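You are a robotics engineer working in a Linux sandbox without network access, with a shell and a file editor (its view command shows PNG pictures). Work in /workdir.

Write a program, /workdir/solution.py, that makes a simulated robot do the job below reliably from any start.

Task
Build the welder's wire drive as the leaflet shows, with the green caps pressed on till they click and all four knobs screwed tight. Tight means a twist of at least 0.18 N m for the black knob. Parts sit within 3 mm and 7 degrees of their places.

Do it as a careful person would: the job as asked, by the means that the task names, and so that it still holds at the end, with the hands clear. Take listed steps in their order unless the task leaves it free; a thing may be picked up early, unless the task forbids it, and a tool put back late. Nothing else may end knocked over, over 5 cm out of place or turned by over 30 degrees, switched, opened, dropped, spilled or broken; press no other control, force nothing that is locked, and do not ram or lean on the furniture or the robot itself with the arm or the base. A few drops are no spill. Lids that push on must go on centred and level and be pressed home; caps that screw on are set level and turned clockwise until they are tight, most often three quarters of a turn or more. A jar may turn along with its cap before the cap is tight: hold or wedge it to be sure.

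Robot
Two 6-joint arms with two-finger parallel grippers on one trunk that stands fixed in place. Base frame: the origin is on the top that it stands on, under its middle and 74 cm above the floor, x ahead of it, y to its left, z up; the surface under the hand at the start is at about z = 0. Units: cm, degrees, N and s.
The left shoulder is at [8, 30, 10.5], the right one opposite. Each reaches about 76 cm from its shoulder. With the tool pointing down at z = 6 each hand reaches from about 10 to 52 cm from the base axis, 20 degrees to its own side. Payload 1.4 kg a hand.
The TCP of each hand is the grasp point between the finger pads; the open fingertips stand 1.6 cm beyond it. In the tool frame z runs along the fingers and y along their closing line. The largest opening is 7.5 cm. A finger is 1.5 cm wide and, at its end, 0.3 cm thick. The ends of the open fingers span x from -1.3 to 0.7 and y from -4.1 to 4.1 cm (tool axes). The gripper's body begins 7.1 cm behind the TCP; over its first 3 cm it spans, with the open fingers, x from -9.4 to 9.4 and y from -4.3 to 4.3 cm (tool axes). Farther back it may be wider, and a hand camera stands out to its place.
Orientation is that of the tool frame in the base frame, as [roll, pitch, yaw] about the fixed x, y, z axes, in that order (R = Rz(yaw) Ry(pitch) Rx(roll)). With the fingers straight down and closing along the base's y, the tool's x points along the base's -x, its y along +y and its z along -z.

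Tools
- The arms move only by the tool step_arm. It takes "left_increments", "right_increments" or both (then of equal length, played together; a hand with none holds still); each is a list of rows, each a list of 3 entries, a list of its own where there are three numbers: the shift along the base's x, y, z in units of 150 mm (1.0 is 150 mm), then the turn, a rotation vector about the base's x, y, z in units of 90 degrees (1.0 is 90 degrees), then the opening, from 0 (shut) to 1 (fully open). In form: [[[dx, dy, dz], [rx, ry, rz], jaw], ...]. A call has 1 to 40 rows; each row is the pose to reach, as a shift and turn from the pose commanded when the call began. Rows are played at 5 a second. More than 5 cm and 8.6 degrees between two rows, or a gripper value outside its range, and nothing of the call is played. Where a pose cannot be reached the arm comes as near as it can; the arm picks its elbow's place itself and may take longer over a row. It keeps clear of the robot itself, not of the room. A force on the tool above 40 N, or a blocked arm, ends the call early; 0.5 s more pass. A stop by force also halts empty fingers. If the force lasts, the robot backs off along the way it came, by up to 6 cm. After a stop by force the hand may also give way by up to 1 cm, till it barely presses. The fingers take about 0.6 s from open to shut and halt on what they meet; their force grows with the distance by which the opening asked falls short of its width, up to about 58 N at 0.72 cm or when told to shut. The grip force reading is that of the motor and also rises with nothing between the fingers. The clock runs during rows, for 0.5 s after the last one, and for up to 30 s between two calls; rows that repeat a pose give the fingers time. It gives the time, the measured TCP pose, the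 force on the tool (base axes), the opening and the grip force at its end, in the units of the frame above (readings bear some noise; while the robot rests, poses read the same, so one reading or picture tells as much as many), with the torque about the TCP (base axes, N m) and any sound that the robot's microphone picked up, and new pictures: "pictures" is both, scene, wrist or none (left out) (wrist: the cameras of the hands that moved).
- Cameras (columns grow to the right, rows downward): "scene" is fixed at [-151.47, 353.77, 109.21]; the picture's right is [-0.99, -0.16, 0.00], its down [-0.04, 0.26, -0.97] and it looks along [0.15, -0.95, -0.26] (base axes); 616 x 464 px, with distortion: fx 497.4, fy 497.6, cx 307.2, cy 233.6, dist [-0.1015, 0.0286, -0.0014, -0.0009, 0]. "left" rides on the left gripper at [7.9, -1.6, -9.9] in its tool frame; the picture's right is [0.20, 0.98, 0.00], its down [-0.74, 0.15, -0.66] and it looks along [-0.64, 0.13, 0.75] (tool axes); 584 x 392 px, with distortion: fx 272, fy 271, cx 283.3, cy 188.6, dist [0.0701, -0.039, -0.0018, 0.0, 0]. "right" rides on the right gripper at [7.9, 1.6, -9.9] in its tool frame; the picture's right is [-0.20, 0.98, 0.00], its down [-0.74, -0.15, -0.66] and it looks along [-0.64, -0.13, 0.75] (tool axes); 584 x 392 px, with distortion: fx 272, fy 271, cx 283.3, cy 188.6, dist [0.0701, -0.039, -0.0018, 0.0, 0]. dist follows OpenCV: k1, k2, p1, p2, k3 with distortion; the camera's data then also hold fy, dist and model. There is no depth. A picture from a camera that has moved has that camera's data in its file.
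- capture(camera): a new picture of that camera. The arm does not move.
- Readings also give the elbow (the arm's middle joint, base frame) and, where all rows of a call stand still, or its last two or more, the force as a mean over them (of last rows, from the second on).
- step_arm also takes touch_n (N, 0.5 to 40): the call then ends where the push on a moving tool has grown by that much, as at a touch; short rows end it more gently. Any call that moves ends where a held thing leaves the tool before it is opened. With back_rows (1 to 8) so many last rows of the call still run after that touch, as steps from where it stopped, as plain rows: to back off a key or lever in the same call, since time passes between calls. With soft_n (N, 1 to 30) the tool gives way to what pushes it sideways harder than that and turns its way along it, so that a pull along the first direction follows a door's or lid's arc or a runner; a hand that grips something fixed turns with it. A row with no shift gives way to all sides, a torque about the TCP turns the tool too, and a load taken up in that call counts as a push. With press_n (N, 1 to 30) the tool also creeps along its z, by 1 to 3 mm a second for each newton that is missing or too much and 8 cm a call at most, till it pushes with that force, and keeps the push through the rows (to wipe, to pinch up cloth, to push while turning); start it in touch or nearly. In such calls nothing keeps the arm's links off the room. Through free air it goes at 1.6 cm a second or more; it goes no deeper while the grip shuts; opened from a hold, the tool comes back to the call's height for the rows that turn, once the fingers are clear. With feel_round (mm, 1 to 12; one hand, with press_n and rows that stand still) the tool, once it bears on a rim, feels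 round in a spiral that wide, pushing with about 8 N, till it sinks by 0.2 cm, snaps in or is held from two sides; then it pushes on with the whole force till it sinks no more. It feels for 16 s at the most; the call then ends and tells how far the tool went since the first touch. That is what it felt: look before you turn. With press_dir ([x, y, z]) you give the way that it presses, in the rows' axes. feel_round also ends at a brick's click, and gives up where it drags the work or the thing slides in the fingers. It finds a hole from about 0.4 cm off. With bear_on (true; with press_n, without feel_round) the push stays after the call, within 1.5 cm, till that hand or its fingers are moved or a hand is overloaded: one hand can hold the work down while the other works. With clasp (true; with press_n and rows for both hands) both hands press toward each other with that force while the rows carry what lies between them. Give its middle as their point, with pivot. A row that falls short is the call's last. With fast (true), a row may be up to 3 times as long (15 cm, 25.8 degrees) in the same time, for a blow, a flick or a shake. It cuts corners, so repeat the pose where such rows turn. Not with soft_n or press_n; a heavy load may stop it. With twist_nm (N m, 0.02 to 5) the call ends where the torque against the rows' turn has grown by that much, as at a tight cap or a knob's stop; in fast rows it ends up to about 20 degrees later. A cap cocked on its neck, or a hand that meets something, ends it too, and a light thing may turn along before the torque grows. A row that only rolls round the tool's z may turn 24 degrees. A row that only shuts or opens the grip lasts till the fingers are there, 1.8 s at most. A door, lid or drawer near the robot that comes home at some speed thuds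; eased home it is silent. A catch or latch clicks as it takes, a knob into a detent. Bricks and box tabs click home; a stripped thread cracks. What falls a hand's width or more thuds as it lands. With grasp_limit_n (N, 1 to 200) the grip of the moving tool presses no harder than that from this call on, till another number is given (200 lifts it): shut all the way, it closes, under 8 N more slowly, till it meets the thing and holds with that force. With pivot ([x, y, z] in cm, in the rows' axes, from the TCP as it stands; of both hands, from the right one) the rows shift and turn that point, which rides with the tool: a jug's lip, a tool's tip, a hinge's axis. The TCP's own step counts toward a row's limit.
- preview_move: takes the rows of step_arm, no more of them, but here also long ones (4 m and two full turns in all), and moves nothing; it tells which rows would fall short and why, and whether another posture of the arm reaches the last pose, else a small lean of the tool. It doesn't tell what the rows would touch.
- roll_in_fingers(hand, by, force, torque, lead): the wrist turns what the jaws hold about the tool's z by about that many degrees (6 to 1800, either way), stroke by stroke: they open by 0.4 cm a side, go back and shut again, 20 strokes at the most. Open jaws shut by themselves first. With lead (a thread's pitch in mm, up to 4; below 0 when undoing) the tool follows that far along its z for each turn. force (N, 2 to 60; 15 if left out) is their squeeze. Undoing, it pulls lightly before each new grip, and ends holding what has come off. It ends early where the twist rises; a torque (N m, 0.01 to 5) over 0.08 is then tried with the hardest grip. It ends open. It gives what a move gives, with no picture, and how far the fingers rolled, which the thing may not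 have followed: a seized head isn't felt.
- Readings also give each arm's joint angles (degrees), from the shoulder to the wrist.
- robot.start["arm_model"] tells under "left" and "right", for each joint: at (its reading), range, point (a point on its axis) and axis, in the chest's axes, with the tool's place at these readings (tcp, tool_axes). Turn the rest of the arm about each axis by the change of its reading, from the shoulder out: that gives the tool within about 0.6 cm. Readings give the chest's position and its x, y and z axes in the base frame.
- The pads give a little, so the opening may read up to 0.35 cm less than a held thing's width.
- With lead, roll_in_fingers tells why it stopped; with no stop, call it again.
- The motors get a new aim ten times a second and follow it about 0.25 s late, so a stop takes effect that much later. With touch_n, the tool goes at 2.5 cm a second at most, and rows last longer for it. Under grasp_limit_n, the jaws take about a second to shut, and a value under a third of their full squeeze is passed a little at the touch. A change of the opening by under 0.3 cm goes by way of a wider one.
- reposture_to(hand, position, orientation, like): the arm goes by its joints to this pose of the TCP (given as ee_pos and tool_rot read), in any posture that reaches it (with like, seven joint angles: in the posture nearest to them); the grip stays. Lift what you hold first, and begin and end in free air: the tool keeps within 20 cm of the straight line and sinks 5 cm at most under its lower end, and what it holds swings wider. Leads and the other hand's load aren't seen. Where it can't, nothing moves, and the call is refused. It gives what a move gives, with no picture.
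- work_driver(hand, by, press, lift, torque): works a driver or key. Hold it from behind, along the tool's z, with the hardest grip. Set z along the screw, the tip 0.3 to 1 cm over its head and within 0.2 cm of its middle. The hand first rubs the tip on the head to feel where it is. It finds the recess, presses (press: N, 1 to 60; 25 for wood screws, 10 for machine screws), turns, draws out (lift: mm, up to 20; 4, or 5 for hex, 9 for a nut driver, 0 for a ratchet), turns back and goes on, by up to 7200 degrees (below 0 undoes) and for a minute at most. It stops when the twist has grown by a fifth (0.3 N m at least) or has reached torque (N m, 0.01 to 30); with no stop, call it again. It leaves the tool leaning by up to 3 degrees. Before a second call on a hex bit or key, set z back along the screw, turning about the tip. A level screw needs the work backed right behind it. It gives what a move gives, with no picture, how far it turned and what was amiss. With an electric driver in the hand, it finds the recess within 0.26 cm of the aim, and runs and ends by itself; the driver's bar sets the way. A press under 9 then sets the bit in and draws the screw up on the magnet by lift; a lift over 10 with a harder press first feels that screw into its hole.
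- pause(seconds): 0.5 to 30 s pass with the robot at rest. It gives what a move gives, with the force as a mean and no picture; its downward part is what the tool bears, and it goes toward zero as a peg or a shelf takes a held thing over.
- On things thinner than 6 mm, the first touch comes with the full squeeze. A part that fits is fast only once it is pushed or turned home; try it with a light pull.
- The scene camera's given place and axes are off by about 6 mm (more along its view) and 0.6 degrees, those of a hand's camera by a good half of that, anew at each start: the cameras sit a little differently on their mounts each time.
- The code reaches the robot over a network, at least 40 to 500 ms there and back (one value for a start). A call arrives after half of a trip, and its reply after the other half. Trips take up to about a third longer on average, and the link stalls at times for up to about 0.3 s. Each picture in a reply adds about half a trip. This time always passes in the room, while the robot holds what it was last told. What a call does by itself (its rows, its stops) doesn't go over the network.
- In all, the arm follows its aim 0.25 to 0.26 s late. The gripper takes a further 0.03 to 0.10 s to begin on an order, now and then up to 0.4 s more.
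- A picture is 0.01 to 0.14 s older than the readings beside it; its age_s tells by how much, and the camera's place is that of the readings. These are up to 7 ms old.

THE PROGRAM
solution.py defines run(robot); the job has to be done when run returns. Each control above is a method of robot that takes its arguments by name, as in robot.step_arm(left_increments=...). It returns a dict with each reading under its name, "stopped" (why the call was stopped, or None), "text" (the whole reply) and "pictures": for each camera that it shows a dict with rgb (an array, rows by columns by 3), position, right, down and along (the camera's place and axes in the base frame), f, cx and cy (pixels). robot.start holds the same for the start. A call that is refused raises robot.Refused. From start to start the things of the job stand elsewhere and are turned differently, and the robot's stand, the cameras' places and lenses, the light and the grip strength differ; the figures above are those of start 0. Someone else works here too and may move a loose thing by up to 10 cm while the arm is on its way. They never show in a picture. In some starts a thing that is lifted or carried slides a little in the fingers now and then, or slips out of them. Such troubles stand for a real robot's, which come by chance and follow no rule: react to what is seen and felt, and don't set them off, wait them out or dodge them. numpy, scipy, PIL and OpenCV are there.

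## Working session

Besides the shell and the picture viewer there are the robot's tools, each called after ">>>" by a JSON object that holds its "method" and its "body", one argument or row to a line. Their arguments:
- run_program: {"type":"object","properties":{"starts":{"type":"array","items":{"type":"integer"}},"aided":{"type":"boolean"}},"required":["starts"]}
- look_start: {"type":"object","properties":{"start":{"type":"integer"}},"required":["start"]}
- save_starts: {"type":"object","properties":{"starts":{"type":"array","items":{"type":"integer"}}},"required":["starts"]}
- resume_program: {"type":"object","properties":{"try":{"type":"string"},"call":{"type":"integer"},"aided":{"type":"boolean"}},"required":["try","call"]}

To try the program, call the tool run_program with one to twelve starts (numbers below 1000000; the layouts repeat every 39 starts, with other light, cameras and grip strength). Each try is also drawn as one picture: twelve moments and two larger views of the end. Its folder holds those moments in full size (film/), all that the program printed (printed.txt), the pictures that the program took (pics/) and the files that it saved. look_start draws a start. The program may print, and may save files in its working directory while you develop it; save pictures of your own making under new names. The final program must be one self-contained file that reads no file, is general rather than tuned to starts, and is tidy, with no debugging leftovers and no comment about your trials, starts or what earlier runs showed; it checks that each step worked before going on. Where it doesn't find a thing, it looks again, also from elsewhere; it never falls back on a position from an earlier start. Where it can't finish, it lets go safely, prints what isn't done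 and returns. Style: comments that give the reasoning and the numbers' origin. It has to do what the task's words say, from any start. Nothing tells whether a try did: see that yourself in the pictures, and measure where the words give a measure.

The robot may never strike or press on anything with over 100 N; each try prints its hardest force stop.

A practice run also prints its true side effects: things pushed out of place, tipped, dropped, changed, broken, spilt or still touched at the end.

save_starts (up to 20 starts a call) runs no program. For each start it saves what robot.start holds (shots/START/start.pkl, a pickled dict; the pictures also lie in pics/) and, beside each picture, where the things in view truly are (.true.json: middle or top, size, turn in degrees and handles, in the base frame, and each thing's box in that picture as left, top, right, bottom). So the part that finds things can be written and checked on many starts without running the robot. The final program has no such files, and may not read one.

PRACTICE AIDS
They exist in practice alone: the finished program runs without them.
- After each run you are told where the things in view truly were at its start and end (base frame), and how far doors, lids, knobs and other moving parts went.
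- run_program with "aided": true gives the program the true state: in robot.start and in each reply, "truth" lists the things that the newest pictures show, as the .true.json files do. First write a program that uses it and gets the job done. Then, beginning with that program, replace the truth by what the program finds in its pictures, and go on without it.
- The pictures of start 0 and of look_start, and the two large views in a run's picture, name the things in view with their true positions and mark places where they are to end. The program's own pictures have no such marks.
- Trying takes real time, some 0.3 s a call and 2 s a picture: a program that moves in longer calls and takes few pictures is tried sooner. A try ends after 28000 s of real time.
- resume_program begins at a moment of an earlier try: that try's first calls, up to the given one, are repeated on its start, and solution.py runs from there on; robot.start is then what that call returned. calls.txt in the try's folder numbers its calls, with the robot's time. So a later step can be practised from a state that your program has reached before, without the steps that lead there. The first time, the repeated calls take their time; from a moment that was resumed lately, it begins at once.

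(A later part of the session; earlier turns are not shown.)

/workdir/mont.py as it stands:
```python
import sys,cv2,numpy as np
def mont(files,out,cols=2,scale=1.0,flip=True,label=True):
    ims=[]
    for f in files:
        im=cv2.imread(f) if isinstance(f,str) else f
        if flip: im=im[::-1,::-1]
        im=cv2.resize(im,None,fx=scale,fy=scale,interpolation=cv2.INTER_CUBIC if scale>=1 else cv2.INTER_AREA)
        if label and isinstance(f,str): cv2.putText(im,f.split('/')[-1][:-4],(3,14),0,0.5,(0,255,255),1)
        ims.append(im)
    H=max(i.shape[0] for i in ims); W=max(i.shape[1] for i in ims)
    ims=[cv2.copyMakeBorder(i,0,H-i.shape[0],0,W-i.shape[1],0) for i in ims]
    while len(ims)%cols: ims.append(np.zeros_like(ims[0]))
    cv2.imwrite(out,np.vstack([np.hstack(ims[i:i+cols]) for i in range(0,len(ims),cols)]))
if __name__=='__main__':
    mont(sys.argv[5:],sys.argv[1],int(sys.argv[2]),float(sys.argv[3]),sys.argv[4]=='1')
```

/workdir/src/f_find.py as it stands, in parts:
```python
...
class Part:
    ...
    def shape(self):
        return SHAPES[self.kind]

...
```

```bash
cd /workdir && ls runs/012_start0/film | head -20; rm -f pics/m.png; python3 - <<'E'
from dev import *
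F=sorted(glob.glob('runs/012_start0/film/*')); a=cv2.imread(F[0]); print(a.shape)
ims=[cv2.resize(cv2.imread(f'runs/{r}/map.png')[40:243,100:450],None,fx=2,fy=2,interpolation=0) for r in ('012_start0','012_start2','011_start7')]
mont([cv2.resize(a,(700,int(700*a.shape[0]/a.shape[1])))]+ims,'pics/m.png',2,1,False)
E
```

```text
00_0s.png
01_25s.png
02_48s.png
03_77s.png
04_106s.png
05_133s.png
06_175s.png
07_215s.png
08_283s.png
09_357s.png
10_420s.png
11_513s.png
(400, 640, 3)
```

View /workdir/pics/m.png

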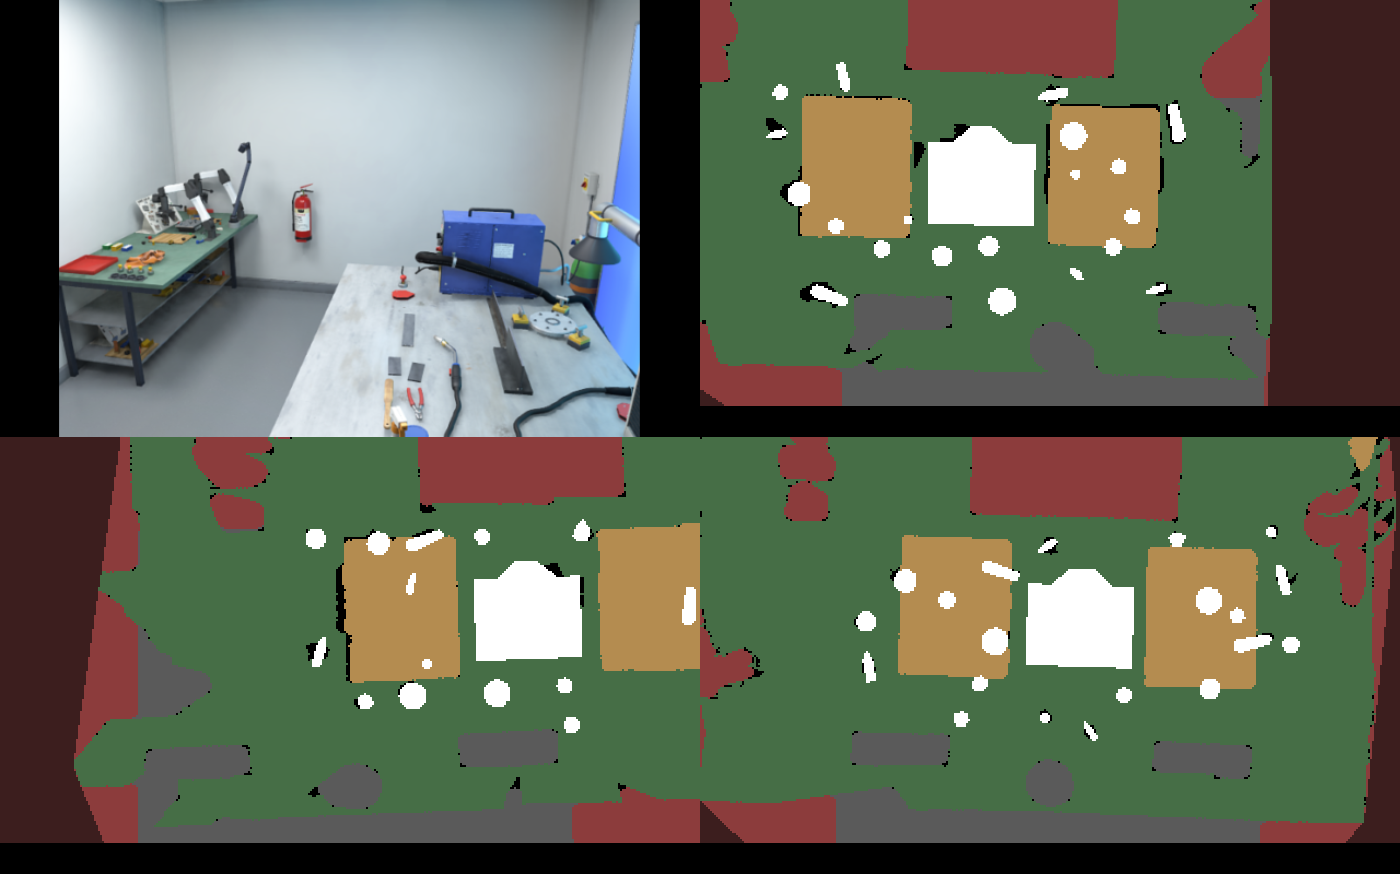

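```bash
cd /workdir && wc -l src/*.py && cat src/h_ways.py
```

```text
   157 src/a_geom.py
    88 src/b_shape.py
   155 src/c_models.py
   203 src/d_view.py
   203 src/e_arm.py
   142 src/f_find.py
   215 src/g_bench.py
    85 src/h_ways.py
   174 src/i_grasps.py
   126 src/j_job.py
    34 src/k_seats.py
   255 src/l_fitter.py
    86 src/m_run.py
    36 src/x_basic.py
    70 src/x_dev.py
     6 src/x_full.py
    14 src/x_probe.py
     7 src/x_run10.py
    18 src/x_run11.py
    59 src/x_run12.py
    39 src/x_run13.py
    51 src/x_run8.py
    17 src/x_run9.py
  2240 total


# ----------------------------------------------------------------------------
# Planning: ways through free air, and places to look from.
# ----------------------------------------------------------------------------
PARK = np.array([0, -29, 84, 50, 90, 0.0])  # joint angles with the hand high up and drawn in
FOREARM = 8  # the number of the first ball beyond the elbow


@functools.lru_cache(maxsize=None)
def trunk_balls(other):
    """The beam between the arms, the mast behind it and the other arm, which is parked whenever this one works."""
    beam, mast = grid([2.5, 5], np.arange(-35, 36, 5), [0])[:, :, 0].reshape(-1, 3), grid([-2], [0], np.arange(3, 60, 4))[0, 0]
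    points, radii = other.balls(PARK, 7, as_read=True)
    return np.vstack([beam, mast, points[radii > 1]]), np.r_[[4.8] * len(beam), [3.7] * len(mast), radii[radii > 1] + 1.5]


def own_room(bench, arm, postures, width):
    """The clearance from the rest of the robot, which it guards by its readings. The sizes are fitted to its refusals."""
    points, radii = arm.balls(postures, width, as_read=True)
    trunk, sizes = trunk_balls(bench.arms[arm is bench.arms[0]])
    rest = np.hstack([points[:, :4], np.broadcast_to(trunk, (len(points), *trunk.shape))])
    moving = np.r_[FOREARM:14, 14:len(radii) - 17:3, -17:0]  # a third of the fine finger balls will do
    apart = np.array([cdist(one[moving], other) for one, other in zip(points, rest)])
    return (apart - radii[moving, None] - np.r_[radii[:4], sizes]).min((1, 2))


def free_room(bench, arm, postures, width):
    """The least clearance of the arm, and of what it holds, in each posture."""
    points, radii = arm.balls(postures, round(width))
    points, radii = points[:, FOREARM:], radii[FOREARM:]
    if arm.held:
        load = apply(arm.calibration.forward(postures) @ inv(arm.hold), arm.held.shape.corners[::5])
        points, radii = np.hstack([points, load]), np.r_[radii, np.zeros(load.shape[1])]
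    room = np.minimum(bench.clearance(points, reach=8), bench.floor.above_ground(points)) - radii
    return np.minimum(room.min(1), own_room(bench, arm, postures, round(width)) + 1)


def plan_way(bench, arm, end, width, room=2.5):
    """The corners of a short way to a posture that keeps `room` from everything, except near its ends.

    The wrist cannot keep the fingers upright high above the table, so the way rises at the shoulder.
    """
    start, rise = arm.aim, -np.eye(6)[1]
    ways = [[start + a * rise, end + b * rise, end] for a, b in sorted(itertools.product((0, 7, 15, 26), repeat=2), key=sum)]
    for a, b, drawn_in in itertools.product((7, 18), (7, 18), ((10, 65, 80), (-15, 60, 65))):
        ways.append([start + a * rise, *(np.r_[q[0], drawn_in, 90, q[5] / 2] for q in (start, end)), end + b * rise, end])
    shortfalls = []
    for way in ways:
        postures = np.vstack([np.linspace(a, b, int(abs((b - a) / [3, 3, 3, 6, 6, 12]).max()) + 2)
                              for a, b in zip([start] + way, way)])
        clear, tips = free_room(bench, arm, postures, width), arm.model.forward(postures)[:, :3, 3]
        wanted = np.min([clear[n] - 0.4 + 0.25 * np.linalg.norm(tips - tips[n], axis=1) for n in (0, -1)], 0)
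        shortfalls.append((np.minimum(wanted, room) - clear).max() + 99 * (arm.model.margin(np.array(way[1:])).min() < 0))
        if shortfalls[-1] <= 0:
            return way
    if min(shortfalls) > 0.6 * room and end is not PARK:
        raise Trouble(f"no free way for the {arm.name} arm")
    return ways[np.argmin(shortfalls)]


def viewpoints(bench, arm, points, weights, distances, chance, room=3.0):
    """Random free postures that look at these points, with how well each sees each point (0 for not at all)."""
    count = 1500
    aims = points[chance.choice(len(points), count, p=weights / weights.sum())]
    leans = np.c_[heading(aims - arm.base), -chance.uniform(-10, 55, count), chance.normal(0, 12, count)]
    tools = np.tile(np.eye(4), (count, 1, 1))
    tools[:, :3, :3] = (Rotation.from_euler("ZYX", leans, degrees=True).as_matrix() @ DOWN
                        @ Rotation.from_rotvec(np.outer(chance.uniform(-115, 115, count), Z), degrees=True).as_matrix())
    # The aim goes into that half of the picture which the fingers leave free.
    ahead = apply(arm.mount, np.outer(chance.uniform(*distances, count), unit((0, -0.22, 1))))
    tools[:, :3, 3] = aims - apply(tools, ahead[:, None])[:, 0]
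    postures = arm.calibration.inverse(tools)
    steep = unit(apply(tools, arm.mount[:3, 3]) - aims)[:, 2] > 0.55
    chosen = np.flatnonzero((arm.model.margin(postures) > 4) & steep)[:120]
    if len(chosen):
        chosen = chosen[free_room(bench, arm, postures[chosen], arm.opening) > room][:50]
    fingers = gripper(round(arm.opening), arm.mirror), np.eye(4)
    free = ~grown(np.pad(arm.view.seen_from(arm.mount).silhouette(*fingers)[1:-1, 1:-1], 1, constant_values=True), 14)
    result = []
    for n in chosen:
        view = arm.view.seen_from(tools[n] @ arm.mount)
        shown = view.sample(free, points, False) & view.shows(points, [(BULK, bench.body, 0)])
        result.append((postures[n], shown * np.minimum(distances[0] * 1.3 / np.linalg.norm(points - view.eye, axis=1), 1) ** 3))
    return result
```

```bash
cd /workdir && cat src/a_geom.py src/e_arm.py
```

```text
import contextlib
import copy
import functools
import itertools
import re

import cv2
import numpy as np
from scipy import ndimage
from scipy.optimize import least_squares
from scipy.spatial import ConvexHull
from scipy.spatial.distance import cdist
from scipy.spatial.transform import Rotation

# ----------------------------------------------------------------------------
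# Rigid motions. Lengths are in cm, angles in degrees, poses are 4 x 4 arrays or stacks of them.
# ----------------------------------------------------------------------------
X, Y, Z = np.eye(3)
DOWN = np.diag([-1.0, 1.0, -1.0])  # fingers down, the camera on the robot's side


def unit(v):
    v = np.asarray(v, float)
    return v / np.maximum(np.linalg.norm(v, axis=-1, keepdims=True), 1e-12)


def norm(v):
    return float(np.linalg.norm(v))


def rot(axis, degrees=1.0):
    return cv2.Rodrigues(np.radians(degrees) * np.asarray(axis, float))[0]


def rotvec(R):
    return Rotation.from_matrix(R[..., :3, :3]).as_rotvec(degrees=True)


def pose(R=None, p=(0, 0, 0)):
    T = np.eye(4)
    if R is not None:
        T[:3, :3] = R
    T[:3, 3] = p
    return T


inv = np.linalg.inv


def apply(T, points):
    points = np.asarray(points, float)
    return points @ np.swapaxes(T[..., :3, :3], -1, -2) + (T[..., :3, 3] if points.ndim == 1 else T[..., None, :3, 3])


def shifted(T, d):
    T = T.copy()
    T[..., :3, 3] += d
    return T


def turned(T, R, about):
    """T after the rotation R about the point `about`, both in T's parent frame."""
    return pose(R @ T[:3, :3], about + R @ (T[:3, 3] - about))


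def angle(a, b):
    return float(np.degrees(np.arccos(np.clip(unit(a) @ unit(b), -1, 1))))


def swing(a, b):
    """The least rotation that takes direction a to direction b."""
    axis = np.cross(a, b)
    if norm(axis) < 1e-9:
        axis = np.cross(a, X if abs(unit(a)[0]) < 0.9 else Y)
    return rot(unit(axis), angle(a, b))


def gap(A, B):
    """Distance and angle between two poses."""
    return norm(A[:3, 3] - B[:3, 3]), norm(rotvec(A[:3, :3] @ B[:3, :3].T))


def blend(A, B, s):
    turn = rotvec(B[:3, :3] @ A[:3, :3].T)
    return pose(rot(turn, s) @ A[:3, :3], A[:3, 3] + s * (B[:3, 3] - A[:3, 3]))


def heading(v):
    return np.degrees(np.arctan2(v[..., 1], v[..., 0]))


def wrap(a, period=360.0):
    return (a + period / 2) % period - period / 2


def grid(*axes):
    return np.stack(np.meshgrid(*axes, indexing="ij"), -1).astype(float)


class Kinematics:
    """One arm: a turntable, three parallel pitch joints, a side swing and a roll."""

    USED = [0, 1, 3, 4, 5, 6]  # the third of the seven listed joints is a dummy

    def __init__(self, model, chest):
        self.at = np.array(model["at"])[self.USED]
        self.range = np.array(model["range"])[self.USED]
        self.points = apply(chest, np.array(model["point"])[self.USED])
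        self.axes = unit(np.array(model["axis"])[self.USED] @ chest[:3, :3].T)
        self.tool = chest @ pose(Rotation.from_matrix(np.array(model["tool_axes"]).T).as_matrix(), model["tcp"])
        self.twists = np.zeros((6, 4, 4))
        self.twists[:, :3, :3] = np.cross(np.eye(3), self.axes[:, None])
        self.twists[:, :3, 3] = np.cross(self.points, self.axes)
        self.base = self.points[0] * [1, 1, 0]
        self.out = np.cross(self.axes[1], Z)
        # The swing and roll axes cross in the wrist point. The fingers stand beside the roll axis.
        wrist = self.points[5] + self.axes[5] * ((self.points[4] - self.points[5]) @ self.axes[5])
        self.wrist = apply(inv(self.tool), wrist)
        # The links as complex numbers in the arm's upright plane.
        flat = [complex((p - self.base) @ self.out, p[2]) for p in (*self.points[1:4], wrist)]
        self.shoulder, self.links = flat[0], np.diff(flat)
        z = self.tool[:3, 2]
        self.slope, self.hinge = (np.arctan2(v[2], v @ self.out) for v in (z, self.axes[4]))
        self.side = np.degrees(np.arcsin(z @ self.axes[1]))
        self.senses = np.sign([self.axes[0, 2], -1, -1, -1, np.cross(self.axes[4], z) @ self.axes[1], self.axes[5] @ z])

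    def frames(self, q):
        """The motion of each link from the model's posture to the joint angles q."""
        change = np.radians(np.moveaxis(q - self.at, -1, 0))[..., None, None]
        steps = (np.eye(4) + np.sin(a) * twist + (1 - np.cos(a)) * (twist @ twist) for a, twist in zip(change, self.twists))
        return list(itertools.accumulate(steps, np.matmul))

    def forward(self, q):
        return self.frames(q)[-1] @ self.tool

    def inverse(self, T):
        """Joint angles for the tool pose T, limits unchecked. Too far a pose gets an elbow out of range."""
        z = T[..., :3, 2]
        wrist = apply(T, self.wrist) - self.base
        out = unit(wrist * [1, 1, 0])
        pitch = np.arctan2(z[..., 2], np.sum(z * out, -1)) - self.slope
        upper, fore, last = self.links
        aim = np.sum(wrist * out, -1) + 1j * wrist[..., 2] - last * np.exp(1j * pitch) - self.shoulder
        bend = (abs(upper) ** 2 + abs(aim) ** 2 - abs(fore) ** 2) / (2 * abs(upper) * abs(aim))
        elbow = abs(upper) * np.exp(1j * (np.angle(aim) + np.arccos(np.clip(bend, -1, 1))))
        lifts = np.degrees([0 * pitch, np.angle(elbow / upper), np.angle((aim - elbow) / fore), pitch])
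        side = np.degrees(np.arcsin(np.clip(np.cross(out, z)[..., 2], -1, 1)))
        hinge = out * np.cos(self.hinge + pitch)[..., None] + Z * np.sin(self.hinge + pitch)[..., None]
        roll = heading(self.axes[4] @ self.tool[:3, :3]) - heading(np.sum(hinge[..., None] * T[..., :3, :3], -2))
        changes = np.stack([heading(out) - heading(self.out), *np.diff(lifts, axis=0), side - self.side, roll], -1)
        q = self.at + wrap(changes) * self.senses
        q[..., 2] = np.where(abs(bend) > 0.995, 270, q[..., 2])
        return q

    def margin(self, q):
        """Degrees left to the nearest joint limit."""
        return np.minimum(q - self.range[:, 0], self.range[:, 1] - q).min(-1)


# ----------------------------------------------------------------------------
# An arm. Poses are given as they truly are; the calibration turns them into motor readings.
# ----------------------------------------------------------------------------
class Trouble(Exception):
    """A step did not work; the caller looks again and tries anew."""


class Calibration:
    """How the true arm differs from its readings, learnt from pictures of the drive's body."""

    # One sigma of: six joint offsets, four sags in degrees per N m, the hand's shift and turn, and the stand's.
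    # The stand is loose sideways because the first sight of the body, errors and all, fixes the map's frame.
    SPREAD = np.r_[[2.5] * 6, 0.1, 0.1, 0.6, 0.6, [0.15] * 3, [0.4] * 3, 2.5, 2.5, 0.25, 0.7, 0.7, 4]

    def __init__(self, model):
        self.model = model
        self.sightings = []
        self.adopt(np.zeros(len(self.SPREAD)))

    def adopt(self, state):
        self.state, errors = state, state * self.SPREAD
        self.offsets, self.sag = errors[:6], np.pad(errors[6:10], 1)
        self.hand = moved(np.eye(4), errors[10:16], np.zeros(3))
        self.stand = moved(np.eye(4), errors[16:], self.model.base)

    def load(self, q):
        """Roughly the torque of the arm's weight on each joint in N m: four masses of 0.7 to 1.4 kg."""
        model, frames = self.model, self.model.frames(q)
        masses = ((1, 1.4, model.points[1:3].mean(0)), (2, 1.0, model.points[2:4].mean(0)),
                  (3, 0.85, model.points[4]), (5, 0.7, apply(model.tool, (-4, 0, -10))))
        torques = []
        for joint, frame in enumerate(frames):
            pivot = apply(frame, model.points[joint])
            lever = sum(mass * (apply(frames[link], at) - pivot) for link, mass, at in masses if link >= joint)
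            torques.append(0.0981 * np.sum(np.cross(Z, lever) * (frame[..., :3, :3] @ model.axes[joint]), -1))
        return np.stack(torques, -1)

    def forward(self, q):
        return self.stand @ self.model.forward(q + self.offsets + self.sag * self.load(q)) @ self.hand

    def inverse(self, T, rough=False):
        q = self.model.inverse(inv(self.stand) @ T @ inv(self.hand)) - self.offsets
        return q if rough else q - self.sag * self.load(q)

    def learn(self, q, T, about, information):
        """Add that the tool was truly at T, as judged from a thing at `about`, and fit all sightings anew."""
        play = spread_of(0.06, 0.15, about - T[:3, 3])  # the joints' play, which no model can take up
        doubt = inv(information + 1e-6 * np.eye(6)) + play @ play.T
        self.sightings.append((q, T, about, inv(np.linalg.cholesky(doubt))))
        joints, poses, points, weights = map(np.array, zip(*self.sightings))

        def misfit(state):
            self.adopt(state)
            errors = self.forward(joints) @ inv(poses)
            misses = np.hstack([apply(errors, points[:, None])[:, 0] - points, rotvec(errors)])
            return np.r_[(weights @ misses[..., None]).ravel(), state]

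        self.adopt(least_squares(misfit, self.state, method="lm", ftol=1e-3).x)


class Arm:
    def __init__(self, link, name):
        self.link, self.name = link, name
        self.mirror = 1 if name == "right" else -1
        start = link.reply
        chest = pose(np.array(start["chest axes"]).T, start["chest position"])
        self.model = Kinematics(start["arm_model"][name], chest)
        self.calibration = Calibration(self.model)
        self.aim, self.opening = self.joints, self.width
        self.held = self.hold = None  # a part in the fingers, and the tool's pose in that part's frame
        picture = start["pictures"][name]
        axes = Rotation.from_matrix(np.array([picture[key] for key in ("right", "down", "along")]).T).as_matrix()
        self.mount = inv(self.read_pose) @ pose(axes, picture["position"])
        self.mounts = []
        self.view = self.find_mount(picture)

    def reading(self, key):
        return self.link.reply[f"{self.name}_{key}"]

    @property
    def read_pose(self):
        return pose(Rotation.from_euler("xyz", self.reading("tool_rot"), degrees=True).as_matrix(), self.reading("ee_pos"))

    @property
    def joints(self):
        return self.model.inverse(self.read_pose)

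    @property
    def tool(self):
        return self.calibration.forward(self.joints)

    @property
    def width(self):
        return self.reading("width")

    @property
    def base(self):
        return apply(self.calibration.stand, self.model.base)

    def fingers(self, view, margin=0.08):
        """The gripper as it blocks this view."""
        return gripper(round(self.width, 1), self.mirror), view.camera @ inv(self.mount), margin

    def find_mount(self, picture):
        """Find where the camera truly sits on the hand from the fingers' outline in its picture."""
        view, shape = View(picture, self.mount), gripper(round(self.width, 2), self.mirror)
        match = view.fit(shape, np.eye(4), spread_of(0.3, 0.2, shape.middle - view.eye))
        self.mounts.append((match.support, inv(match.T) @ self.mount))
        self.mount = max(self.mounts, key=lambda found: found[0])[1]
        return view.seen_from(self.tool @ self.mount)

    def picture(self):
        return self.link.robot.capture(camera=self.name)["pictures"][self.name]

    def look(self):
        self.view = View(self.picture(), self.tool @ self.mount)
        return self.view

    def balls(self, q, width, as_read=False):
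        """The centres and radii of balls that make up the arm: one for its foot, five for the upper arm, then the rest."""
        frames = self.model.frames(q if as_read else q + self.calibration.offsets)
        stand, tool = (np.eye(4), self.model.forward(q)) if as_read else (self.calibration.stand, self.calibration.forward(q))
        joints = np.stack([apply(stand @ frames[n], self.model.points[n]) for n in range(5)], -2)
        along, hand = np.r_[0, np.arange(1, 3, 0.2), 3, 3.5, 4], hand_balls(width, self.mirror)
        links = np.maximum(1 - abs(along[:, None] - np.arange(5)), 0) @ joints
        radii = np.interp(along, (0, 1, 1.2, 2.8, 3), (5.3, 4.8, 3.4, 3.2, 4.0))
        return np.concatenate([links, apply(tool, hand[:, :3])], -2), np.r_[radii, hand[:, 3]]

    def play(self, postures, opening=None, touching=False, **options):
        """Play postures as rows, one each. Tells whether all were played as they were given."""
        self.opening = self.opening if opening is None else opening
        jaw = float(np.clip(self.opening / 7.5, 0, 1))
        for first in range(0, len(postures), 40):
            batch, start = np.array(postures[first:first + 40]), self.model.forward(self.aim)
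            rows = [[((T[:3, 3] - start[:3, 3]) / 15).tolist(), (rotvec(T[:3, :3] @ start[:3, :3].T) / 90).tolist(), jaw]
                    for T in self.model.forward(batch)]
            reply = self.link.call("step_arm", **{f"{self.name}_increments": rows}, **options)
            if reply["stopped"] or "out of reach" in reply["text"]:
                self.aim = self.joints
                return False
            # Rows count from the commanded pose, which no reading gives. Friction keeps a free joint within
            # about 0.45 degrees of its command, so any larger difference is an error in the belief about it.
            self.aim = batch[-1] if touching else self.joints + np.clip(batch[-1] - self.joints, -0.45, 0.45)
        return True

    def follow(self, corners, opening=None):
        """Go through these postures on straight lines in joint space, within the limits of a row."""
        postures, start = [], self.aim
        for end in corners:
            poses = self.model.forward(np.linspace(start, end, 9))
            count = int(8 * max(max(np.divide(gap(A, B), (4.0, 7.5))) for A, B in zip(poses, poses[1:]))) + 1
            postures += list(np.linspace(start, end, count + 1)[1:])
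            start = end
        return self.play(postures + postures[-1:] * max(5 - len(postures), 1), opening)

    def slide(self, T, step=1.0, opening=None, **options):
        """Go to T on a straight line, so many cm a row."""
        start = self.calibration.forward(self.aim)
        count = int(max(np.divide(gap(start, T), (step, 6.0)))) + 1
        poses = np.array([blend(start, T, n / count) for n in range(1, count + 1)])
        return self.play(self.calibration.inverse(poses), opening, **options)

    def shift(self, by, step=0.4, **options):
        """Move the command by so much, into whatever may be in the way."""
        return self.slide(shifted(self.calibration.forward(self.aim), by), step, touching=True, **options)

    def feel(self, force):
        """Push down and feel round for a way in. Tells whether the tool sank; if not, its command is left far down."""
        self.play([self.aim] * 3, press_n=force, press_dir=[0, 0, -1], feel_round=5)
        return "it sank" in self.link.reply["text"]

    def reach(self, T, tolerance=0.1, tries=4):
        """Go to T, and work off what friction leaves of the way."""
        whole = self.slide(T)
        for _ in range(tries):
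            if not whole or gap(self.tool, T)[0] < tolerance:
                break
            whole = self.play([self.aim + self.calibration.inverse(T) - self.joints])
        return whole

    def raised(self, q, height):
        """The posture with the tool lifted from the shoulder, which no limit of the wrist can hinder."""
        return q - np.degrees(height / norm(self.model.forward(q)[:2, 3] - self.model.base[:2])) * np.eye(6)[1]

    def grip(self, opening, **options):
        return self.play([self.aim], opening, **options)


class Link:
    """The robot, its newest readings, and the number of clicks that it has heard."""

    def __init__(self, robot):
        self.robot, self.reply, self.clicks = robot, robot.start, 0

    def call(self, control, **arguments):
        try:
            self.reply = getattr(self.robot, control)(**arguments)
        except self.robot.Refused as refusal:
            raise Trouble(f"{control} was refused: {refusal}") from refusal
        self.clicks += bool(re.search("heard:.*(snap|click)", self.reply["text"]))
        return self.reply
```

```bash
cd /workdir && cat src/b_shape.py src/c_models.py
```

```text
# ----------------------------------------------------------------------------
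# Shapes: unions of convex solids. One model serves for seeing and for keeping clear.
# ----------------------------------------------------------------------------
def box(xs, ys, zs):
    return np.array(list(itertools.product(xs, ys, zs)), float)


def circle(radius, z, count=24):
    """A closed level outline round the z axis; the radius may vary from corner to corner."""
    turn = np.linspace(0, 2 * np.pi, count + 1)
    radius = np.resize(radius, count + 1)
    return np.stack([radius * np.cos(turn), radius * np.sin(turn), np.full(count + 1, z)], 1)


def lathed(profile, at=(0, 0, 0), axis=Z):
    """The corners of a round solid, from (radius, height) pairs."""
    count = 24 if max(radius for radius, _ in profile) > 0.6 else 14
    rings = np.vstack([circle(radius, z, count)[:-1] for radius, z in profile])
    return apply(pose(swing(Z, axis), at), rings)


def rod(radius, start, end, at=(0, 0, 0), axis=Z):
    return lathed([(radius, start), (radius, end)], at, axis)


class Shape:
    """Convex solids, and lines drawn on their faces, with points sampled along all edges."""

    def __init__(self, solids, lines=(), step=0.2):
        self.solids = solids
        edges, planes = [], []
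        for corners in solids:
            hull = ConvexHull(corners)
            normals = hull.equations[:, :3]
            planes.append(np.unique(hull.equations.round(4), axis=0))
            for face, opposite in np.argwhere(hull.neighbors > np.arange(len(normals))[:, None]):
                one, other = normals[face], normals[hull.neighbors[face, opposite]]
                if one @ other < 0.9999:
                    edges.append((*corners[np.delete(hull.simplices[face], opposite)], one, other))
        edges += [(a, b, normal, normal) for line, normal in lines for a, b in zip(line, line[1:])]
        self.planes = np.vstack(planes)
        self.firsts = np.cumsum([0] + [len(p) for p in planes[:-1]])
        start, end, one, other = np.array(edges).transpose(1, 0, 2)
        length = np.linalg.norm(end - start, axis=1)
        counts = np.maximum(np.round(length / step), 1).astype(int)
        edge = np.repeat(np.arange(len(edges)), counts)
        along = np.concatenate([(np.arange(n) + 0.5) / n for n in counts])
        points = start[edge] + along[:, None] * (end - start)[edge]
        # An edge does not show where it is buried, or where another solid carries a face on flush.
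        out, across = unit(one + other)[edge], unit(one - other)[edge]
        buried, covered, left, right = (self.distance(points + 0.02 * way) < -0.005
                                        for way in (0, out, across, -across))
        shown = ~buried & (covered | ~(left | right))
        self.points, edge = points[shown], edge[shown]
        self.strokes = ((end - start) / counts[:, None])[edge]
        self.sides = np.stack([one[edge], other[edge]])
        # The facets of a round solid meet at under 30 degrees and show only in its outline.
        bend = np.sum(one * other, axis=1)[edge]
        self.sharp = (bend < 0.86) | (bend > 0.9999)
        self.corners = np.vstack(solids)
        self.middle = (self.corners.min(0) + self.corners.max(0)) / 2
        self.radius = np.linalg.norm(self.corners - self.middle, axis=1).max()

    def distance(self, points):
        """How far outside the points are at least; below 0 inside."""
        heights = points @ self.planes[:, :3].T + self.planes[:, 3]
        return np.maximum.reduceat(heights, self.firsts, axis=1).min(1)

    def hides(self, points, eye, grown=-0.03):
        """Whether the line from each point to the eye passes through the shape."""
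        way = unit(points - eye)
        near = np.linalg.norm(np.cross(way, self.middle - eye), axis=1) < self.radius + 2 * abs(grown)
        start = points[near] @ self.planes[:, :3].T + self.planes[:, 3] - grown
        drop = start - (self.planes @ [*eye, 1] - grown) + 1e-12
        cut = start / drop
        enters = np.maximum.reduceat(np.where(drop > 0, cut, 0), self.firsts, axis=1)
        leaves = np.minimum.reduceat(np.where(drop < 0, cut, 1), self.firsts, axis=1)
        near[near] = (np.maximum(enters, 0) < np.minimum(leaves, 1)).any(1)
        return near

    def edges_from(self, eye):
        """The sample points that show as edges from there, with their strokes."""
        facing = np.sum(self.sides * (eye - self.points), axis=2) > 0
        chosen = np.flatnonzero((facing[0] != facing[1]) | (self.sharp & facing[0]))
        chosen = chosen[~self.hides(self.points[chosen], eye)]
        return self.points[chosen], self.strokes[chosen]


# ----------------------------------------------------------------------------
# The gripper, measured from its outline in the hand cameras. The left one mirrors the right.
# ----------------------------------------------------------------------------
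BLADE = np.vstack([box((-0.43, 0.63), (0, 0.26), [1.4]), box((-1.53, 0.62), (0, 0.48), [0.24]),
                   box((-2.46, 0.6), (0, 0.71), [-1.15])])
HEEL = np.vstack([BLADE[-4:], (-6.34, 0.35, -4.74), (-4.6, 2.2, -5.5), (-5.1, 1, -6.5)])
FINGERS = {
    1: [BLADE, np.vstack([HEEL, (0.61, 2.51, -5.5), (0.62, 0.43, -6.23), box((-5.1, 0.62), [2.49], [-6.23])]),
        box((-8, -2.8), (0, 2.5), (-7.8, -6.8))],
    -1: [BLADE, np.vstack([HEEL, (0.58, 2.33, -5), (0.36, 0.43, -6.93), box((-5.1, 0.36), [2.52], [-6.93])]),
         box((-1.79, 0.64), (-3.53, 1), (-7.3, -6.46))]}
RAIL = box((-8, 0.23), (-3.61, 3.61), (-9.7, -7.22))


@functools.lru_cache(maxsize=None)
def gripper(width, mirror):
    """The fingers at an opening, with their rail. Black on black, they show only in outline."""
    solids = [(solid + width / 2 * Y) * [1, side, 1] for side in FINGERS for solid in FINGERS[side]]
    shape = Shape([solid * [1, mirror, 1] for solid in solids + [RAIL]], step=0.3)
    shape.sharp[:] = False
    return shape


@functools.lru_cache(maxsize=None)
def hand_balls(width, mirror=0):
    """The whole hand as balls (x, y, z, radius): fine ones on the blades, coarse ones behind."""
    finger = []
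    for z in 1.35, 1.0, 0.55, 0, -0.7, -1.6, -2.8, -4.2, -5.8:
        radius = np.interp(z, (-5.5, -1.15, 1.4), (1.25, 0.36, 0.15))
        back = np.interp(z, (-4.74, -1.15, 1.4), (-6.34, -2.46, -0.55))
        finger += [(x, width / 2 + radius, z, radius) for x in np.linspace(back + 1.4 * radius, 0.65 - radius, 4)]
    rail = [(x, y, -8.3, 1.6) for x in (-7.9, -5.6, -3.2, -0.9) for y in (-2.9, 0, 2.9)]
    motor = [(-4.4, 0, z, 3.1) for z in (-12, -16)]
    camera = [(7.9, 1.6 * mirror, -10.3, 1.9), (5, mirror, -12, 1.6), (1.5, 0, -12.5, 1.6)]
    return np.vstack([finger, np.array(finger) * [1, -1, 1, 1], rail, motor, camera])


# ----------------------------------------------------------------------------
# The drive's body, measured in pictures. Its frame: the middle of the plate's top, x to the back.
# ----------------------------------------------------------------------------
PLATE_HEIGHT = 6.25
DRIVE_POST, PIVOT_POST, PINION_POST = np.array([(-2.44, 3.6, 0), (3.96, 8.21, 0), (-4.96, 0, 0)])
TENSIONER_FRAME, OUTER_FRAME, MIDDLE_FRAME = np.array([(4.68, 3.6, 0), (-0.54, 8, 0), (-0.54, 0, 0)])
ARM_HEADING = -123.0
SHOULDER, POST_TOP, PINION_POST_TOP = 2.55, 3.64, 2.21
THREAD_START, THREAD_END = 3.08, 2.36  # a knob slips down to the first height and is tight at the second


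def ledge(half_length, inner, height):
    """A bar along x at y = inner, whose top slopes inward as a lead-in."""
    return np.vstack([box((-half_length, half_length), [inner], (0, height - 0.16)),
                      box((-half_length, half_length), [inner + 0.27], (0, height))])


def frame(at, half_x, half_y, height):
    bars = [ledge(half_x, half_y - 0.27, height), ledge(half_y, half_x - 0.27, height)]
    return [apply(pose(rot(Z, 90 * n), at), bars[n % 2]) for n in range(4)]


def body_solids():
    side = frame(OUTER_FRAME, 0.95, 1.35, 0.72) + frame(TENSIONER_FRAME, 1.67, 1.16, 0.46)
    for post in DRIVE_POST, PIVOT_POST:
        side += [rod(0.485, 0, SHOULDER, post), rod(0.37, SHOULDER, POST_TOP, post)]
    for turn in 0, 180:
        stop = pose(rot(Z, ARM_HEADING), PIVOT_POST) @ pose(rot(Z, turn), 2.2 * X)
        side.append(apply(stop, ledge(0.4, 0.9, 0.52)))
    middle = [box((-7.96, 7.94), (-10.45, 10.45), (-0.81, -0.1)), rod(0.485, 0, PINION_POST_TOP, PINION_POST)]
    return middle + frame(MIDDLE_FRAME, 0.95, 1.05, 0.72) + side + [solid * [1, -1, 1] for solid in side]


BODY = Shape(body_solids(), step=0.4)
HOUSING = Shape([box((-6.4, 6.4), (-7.8, 7.8), (-PLATE_HEIGHT, -0.8)), rod(2.22, 6, 11.3, -3.47 * Z, X)], step=2)
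BULK = Shape(BODY.solids[:1] + HOUSING.solids, step=2)


# ----------------------------------------------------------------------------
# The parts, measured likewise. Each stands upright on the origin, as it will sit on the body.
# ----------------------------------------------------------------------------
def bore(radius, top):
    return [(circle(radius, top), Z), (circle(radius, 0), -Z)]


def toothed(count, radius):
    root = radius - 0.31
    tooth = np.vstack([box([root - 0.04], (-0.18, 0.18), (0, 1.2)), box([radius], (-0.1, 0.1), (0, 1.2))])
    return [rod(root, 0, 1.2)] + [tooth @ rot(Z, 360 * n / count) for n in range(count)]


def nose(start, end, axis):
    return lathed([(0.29, start), (0.29, end - 0.4), (0.1, end)], 1.86 * Z, axis)


SHAPES = {
    "gear": Shape(toothed(24, 2.54), bore(0.54, 1.2)),
    "pinion": Shape(toothed(20, 2.12) + [rod(1.09, 1.2, 2.38)], bore(0.55, 2.38)),
    "arm": Shape([rod(1.1, 0, 2.5), np.vstack([box([0.5], (-0.8, 0.8), (0, 1.2)), rod(0.8, 0, 1.2, 5.5 * X)]),
                  lathed([(0.4, 1.2), (0.4, 3.23), (0.31, 3.35)], 5.5 * X)], bore(0.56, 2.5)),
    "tensioner": Shape([box((-1.29, 1.29), (-0.78, 0.78), (0, 2)), rod(0.22, -2.5, -1.29, 0.7 * Z, X),
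                        rod(0.48, 1.29, 2.4, 1.31 * Z, X), rod(0.72, 2.4, 3.15, 1.31 * Z, X)]),
    "yellow": Shape([box((-0.97, 0.97), (-0.57, 0.57), (0, 2.66)), rod(0.3, -1.5, -0.97, 1.86 * Z, X), nose(0.97, 2.45, X)]),
    "orange": Shape([box((-0.67, 0.67), (-0.57, 0.57), (0, 2.66)), nose(0.67, 1.48, X), nose(0.67, 1.48, -X)]),
    "steel": Shape([rod(1.85, 0, 0.46), rod(1.55, 0.1, 1.1), rod(1.85, 0.74, 1.2)], bore(0.56, 1.2)),
    "roller": Shape([rod(1.5, 0, 1.2)], bore(0.455, 1.2)),
    "cap": Shape([lathed([(0.785, 0), (0.785, 1.27), (0.4, 1.38)])], bore(0.4, 0)[1:]),
    "knob": Shape([rod(0.89, 0, 0.5), np.vstack([circle(radius, z, 28)[:-1] for radius, z in (
        (1.15, 0.5), ((1.43, 1.34, 1.3, 1.34), 0.68), ((1.43, 1.34, 1.3, 1.34), 1.55), (1.15, 1.8))])],
        bore(0.39, 1.8) + bore(0.55, 1.8))}

ROUND = ("gear", "pinion", "steel", "roller", "cap", "knob")
# The sides that can face up when a part lies loose; the first is as it is built in.
UPS = {"gear": [Z], "steel": [Z], "roller": [Z], "pinion": [Z, -Z], "cap": [Z, Y, -Z], "knob": [Z, Y, -Z],
       "orange": [Z, Y, -Z], "yellow": [Z, Y, -Y, -Z], "tensioner": [Z, Y, -Y, -Z], "arm": [Z, Y, -Y, -Z]}
# Where fingers may pinch: (point between them, closing line, width, that point's x on the pad and depth from the tip, cost).
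# The heights keep the tips off the floor and above the frames. Pinches along x serve to right a lying part.
PINCHES = {
    **{kind: [(z * Z, Y, width, (0, 0.35), cost) for z, cost in ((0.65, 0), (0.9, 0.4))]
       for kind, width in (("gear", 4.9), ("steel", 3.7), ("roller", 3.0))},
    "pinion": [(0.65 * Z, Y, 4.1, (0, 0.35), 0.1), (1.9 * Z, Y, 2.2, (0, 0.4), 0)],
    "cap": [(0.75 * Z, Y, 1.6, (0, 0.4), 0), (0.9 * Z, Y, 1.6, (0, 0.3), 0.4), (0.5 * Z, Y, 1.6, (0, 0.3), 0.8)],
    "knob": [(1.1 * Z, Y, 2.8, (0, 0.6), 0), (1.1 * Z, Y, 2.8, (0, 0.35), 0.3)],
    "arm": [(1.9 * Z, rot(Z, turn) @ Y, 2.2, (0, 0.45), 0.3) for turn in (-60, -30, 30, 60, 90)] + [(1.5 * Z, Y, 2.2, (0, 0.7), 0)],
    **{kind: [(z * Z, Y, width, (0, 0.6), 0), (end, X, length, (-0.35, 0.42), 1.5), (end, X, length, (0.3, 0.28), 2.5)]
       for kind, z, width, end, length in (("tensioner", 1.5, 1.6, (0.33, 0, 0.85), 5.7), ("yellow", 1.9, 1.2, (0.48, 0, 1.86), 4.0),
                                           ("orange", 1.9, 1.2, (0, 0, 1.86), 3.0))}}


@functools.lru_cache(maxsize=None)
def rests(kind):
    """The part's poses at rest on the plane z = 0: on that face of its hull which brings its mass lowest."""
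    shape = SHAPES[kind]
    mass = np.average([(s.min(0) + s.max(0)) / 2 for s in shape.solids], 0, [ConvexHull(s).volume for s in shape.solids])
    faces, poses = ConvexHull(shape.corners).equations, []
    for up in UPS[kind]:
        face = max(faces[faces[:, :3] @ up < -0.97], key=lambda face: face @ [*mass, 1])
        R = swing(up if kind in ROUND else -face[:3], Z)
        poses.append(pose(R, -R @ shape.middle * [1, 1, 0] - (shape.corners @ R[2]).min() * Z))
    return np.array(poses)


def spins(step, span=360):
    return np.array([pose(rot(Z, turn)) for turn in np.arange(0, span, step)])


def likenesses(kind):
    """The turns about its upright axis that leave a part as it was."""
    return spins(15 if kind in ROUND else 180 if kind == "orange" else 360)


def nearest(kind, goal, T):
    """Of all poses in which such a part is at the goal, that nearest to T."""
    if kind in ROUND:
        return pose(swing(T[:3, 2], goal[:3, 2]) @ T[:3, :3], goal[:3, 3])
    return min(goal @ likenesses(kind), key=lambda like: gap(like, T)[1])
```

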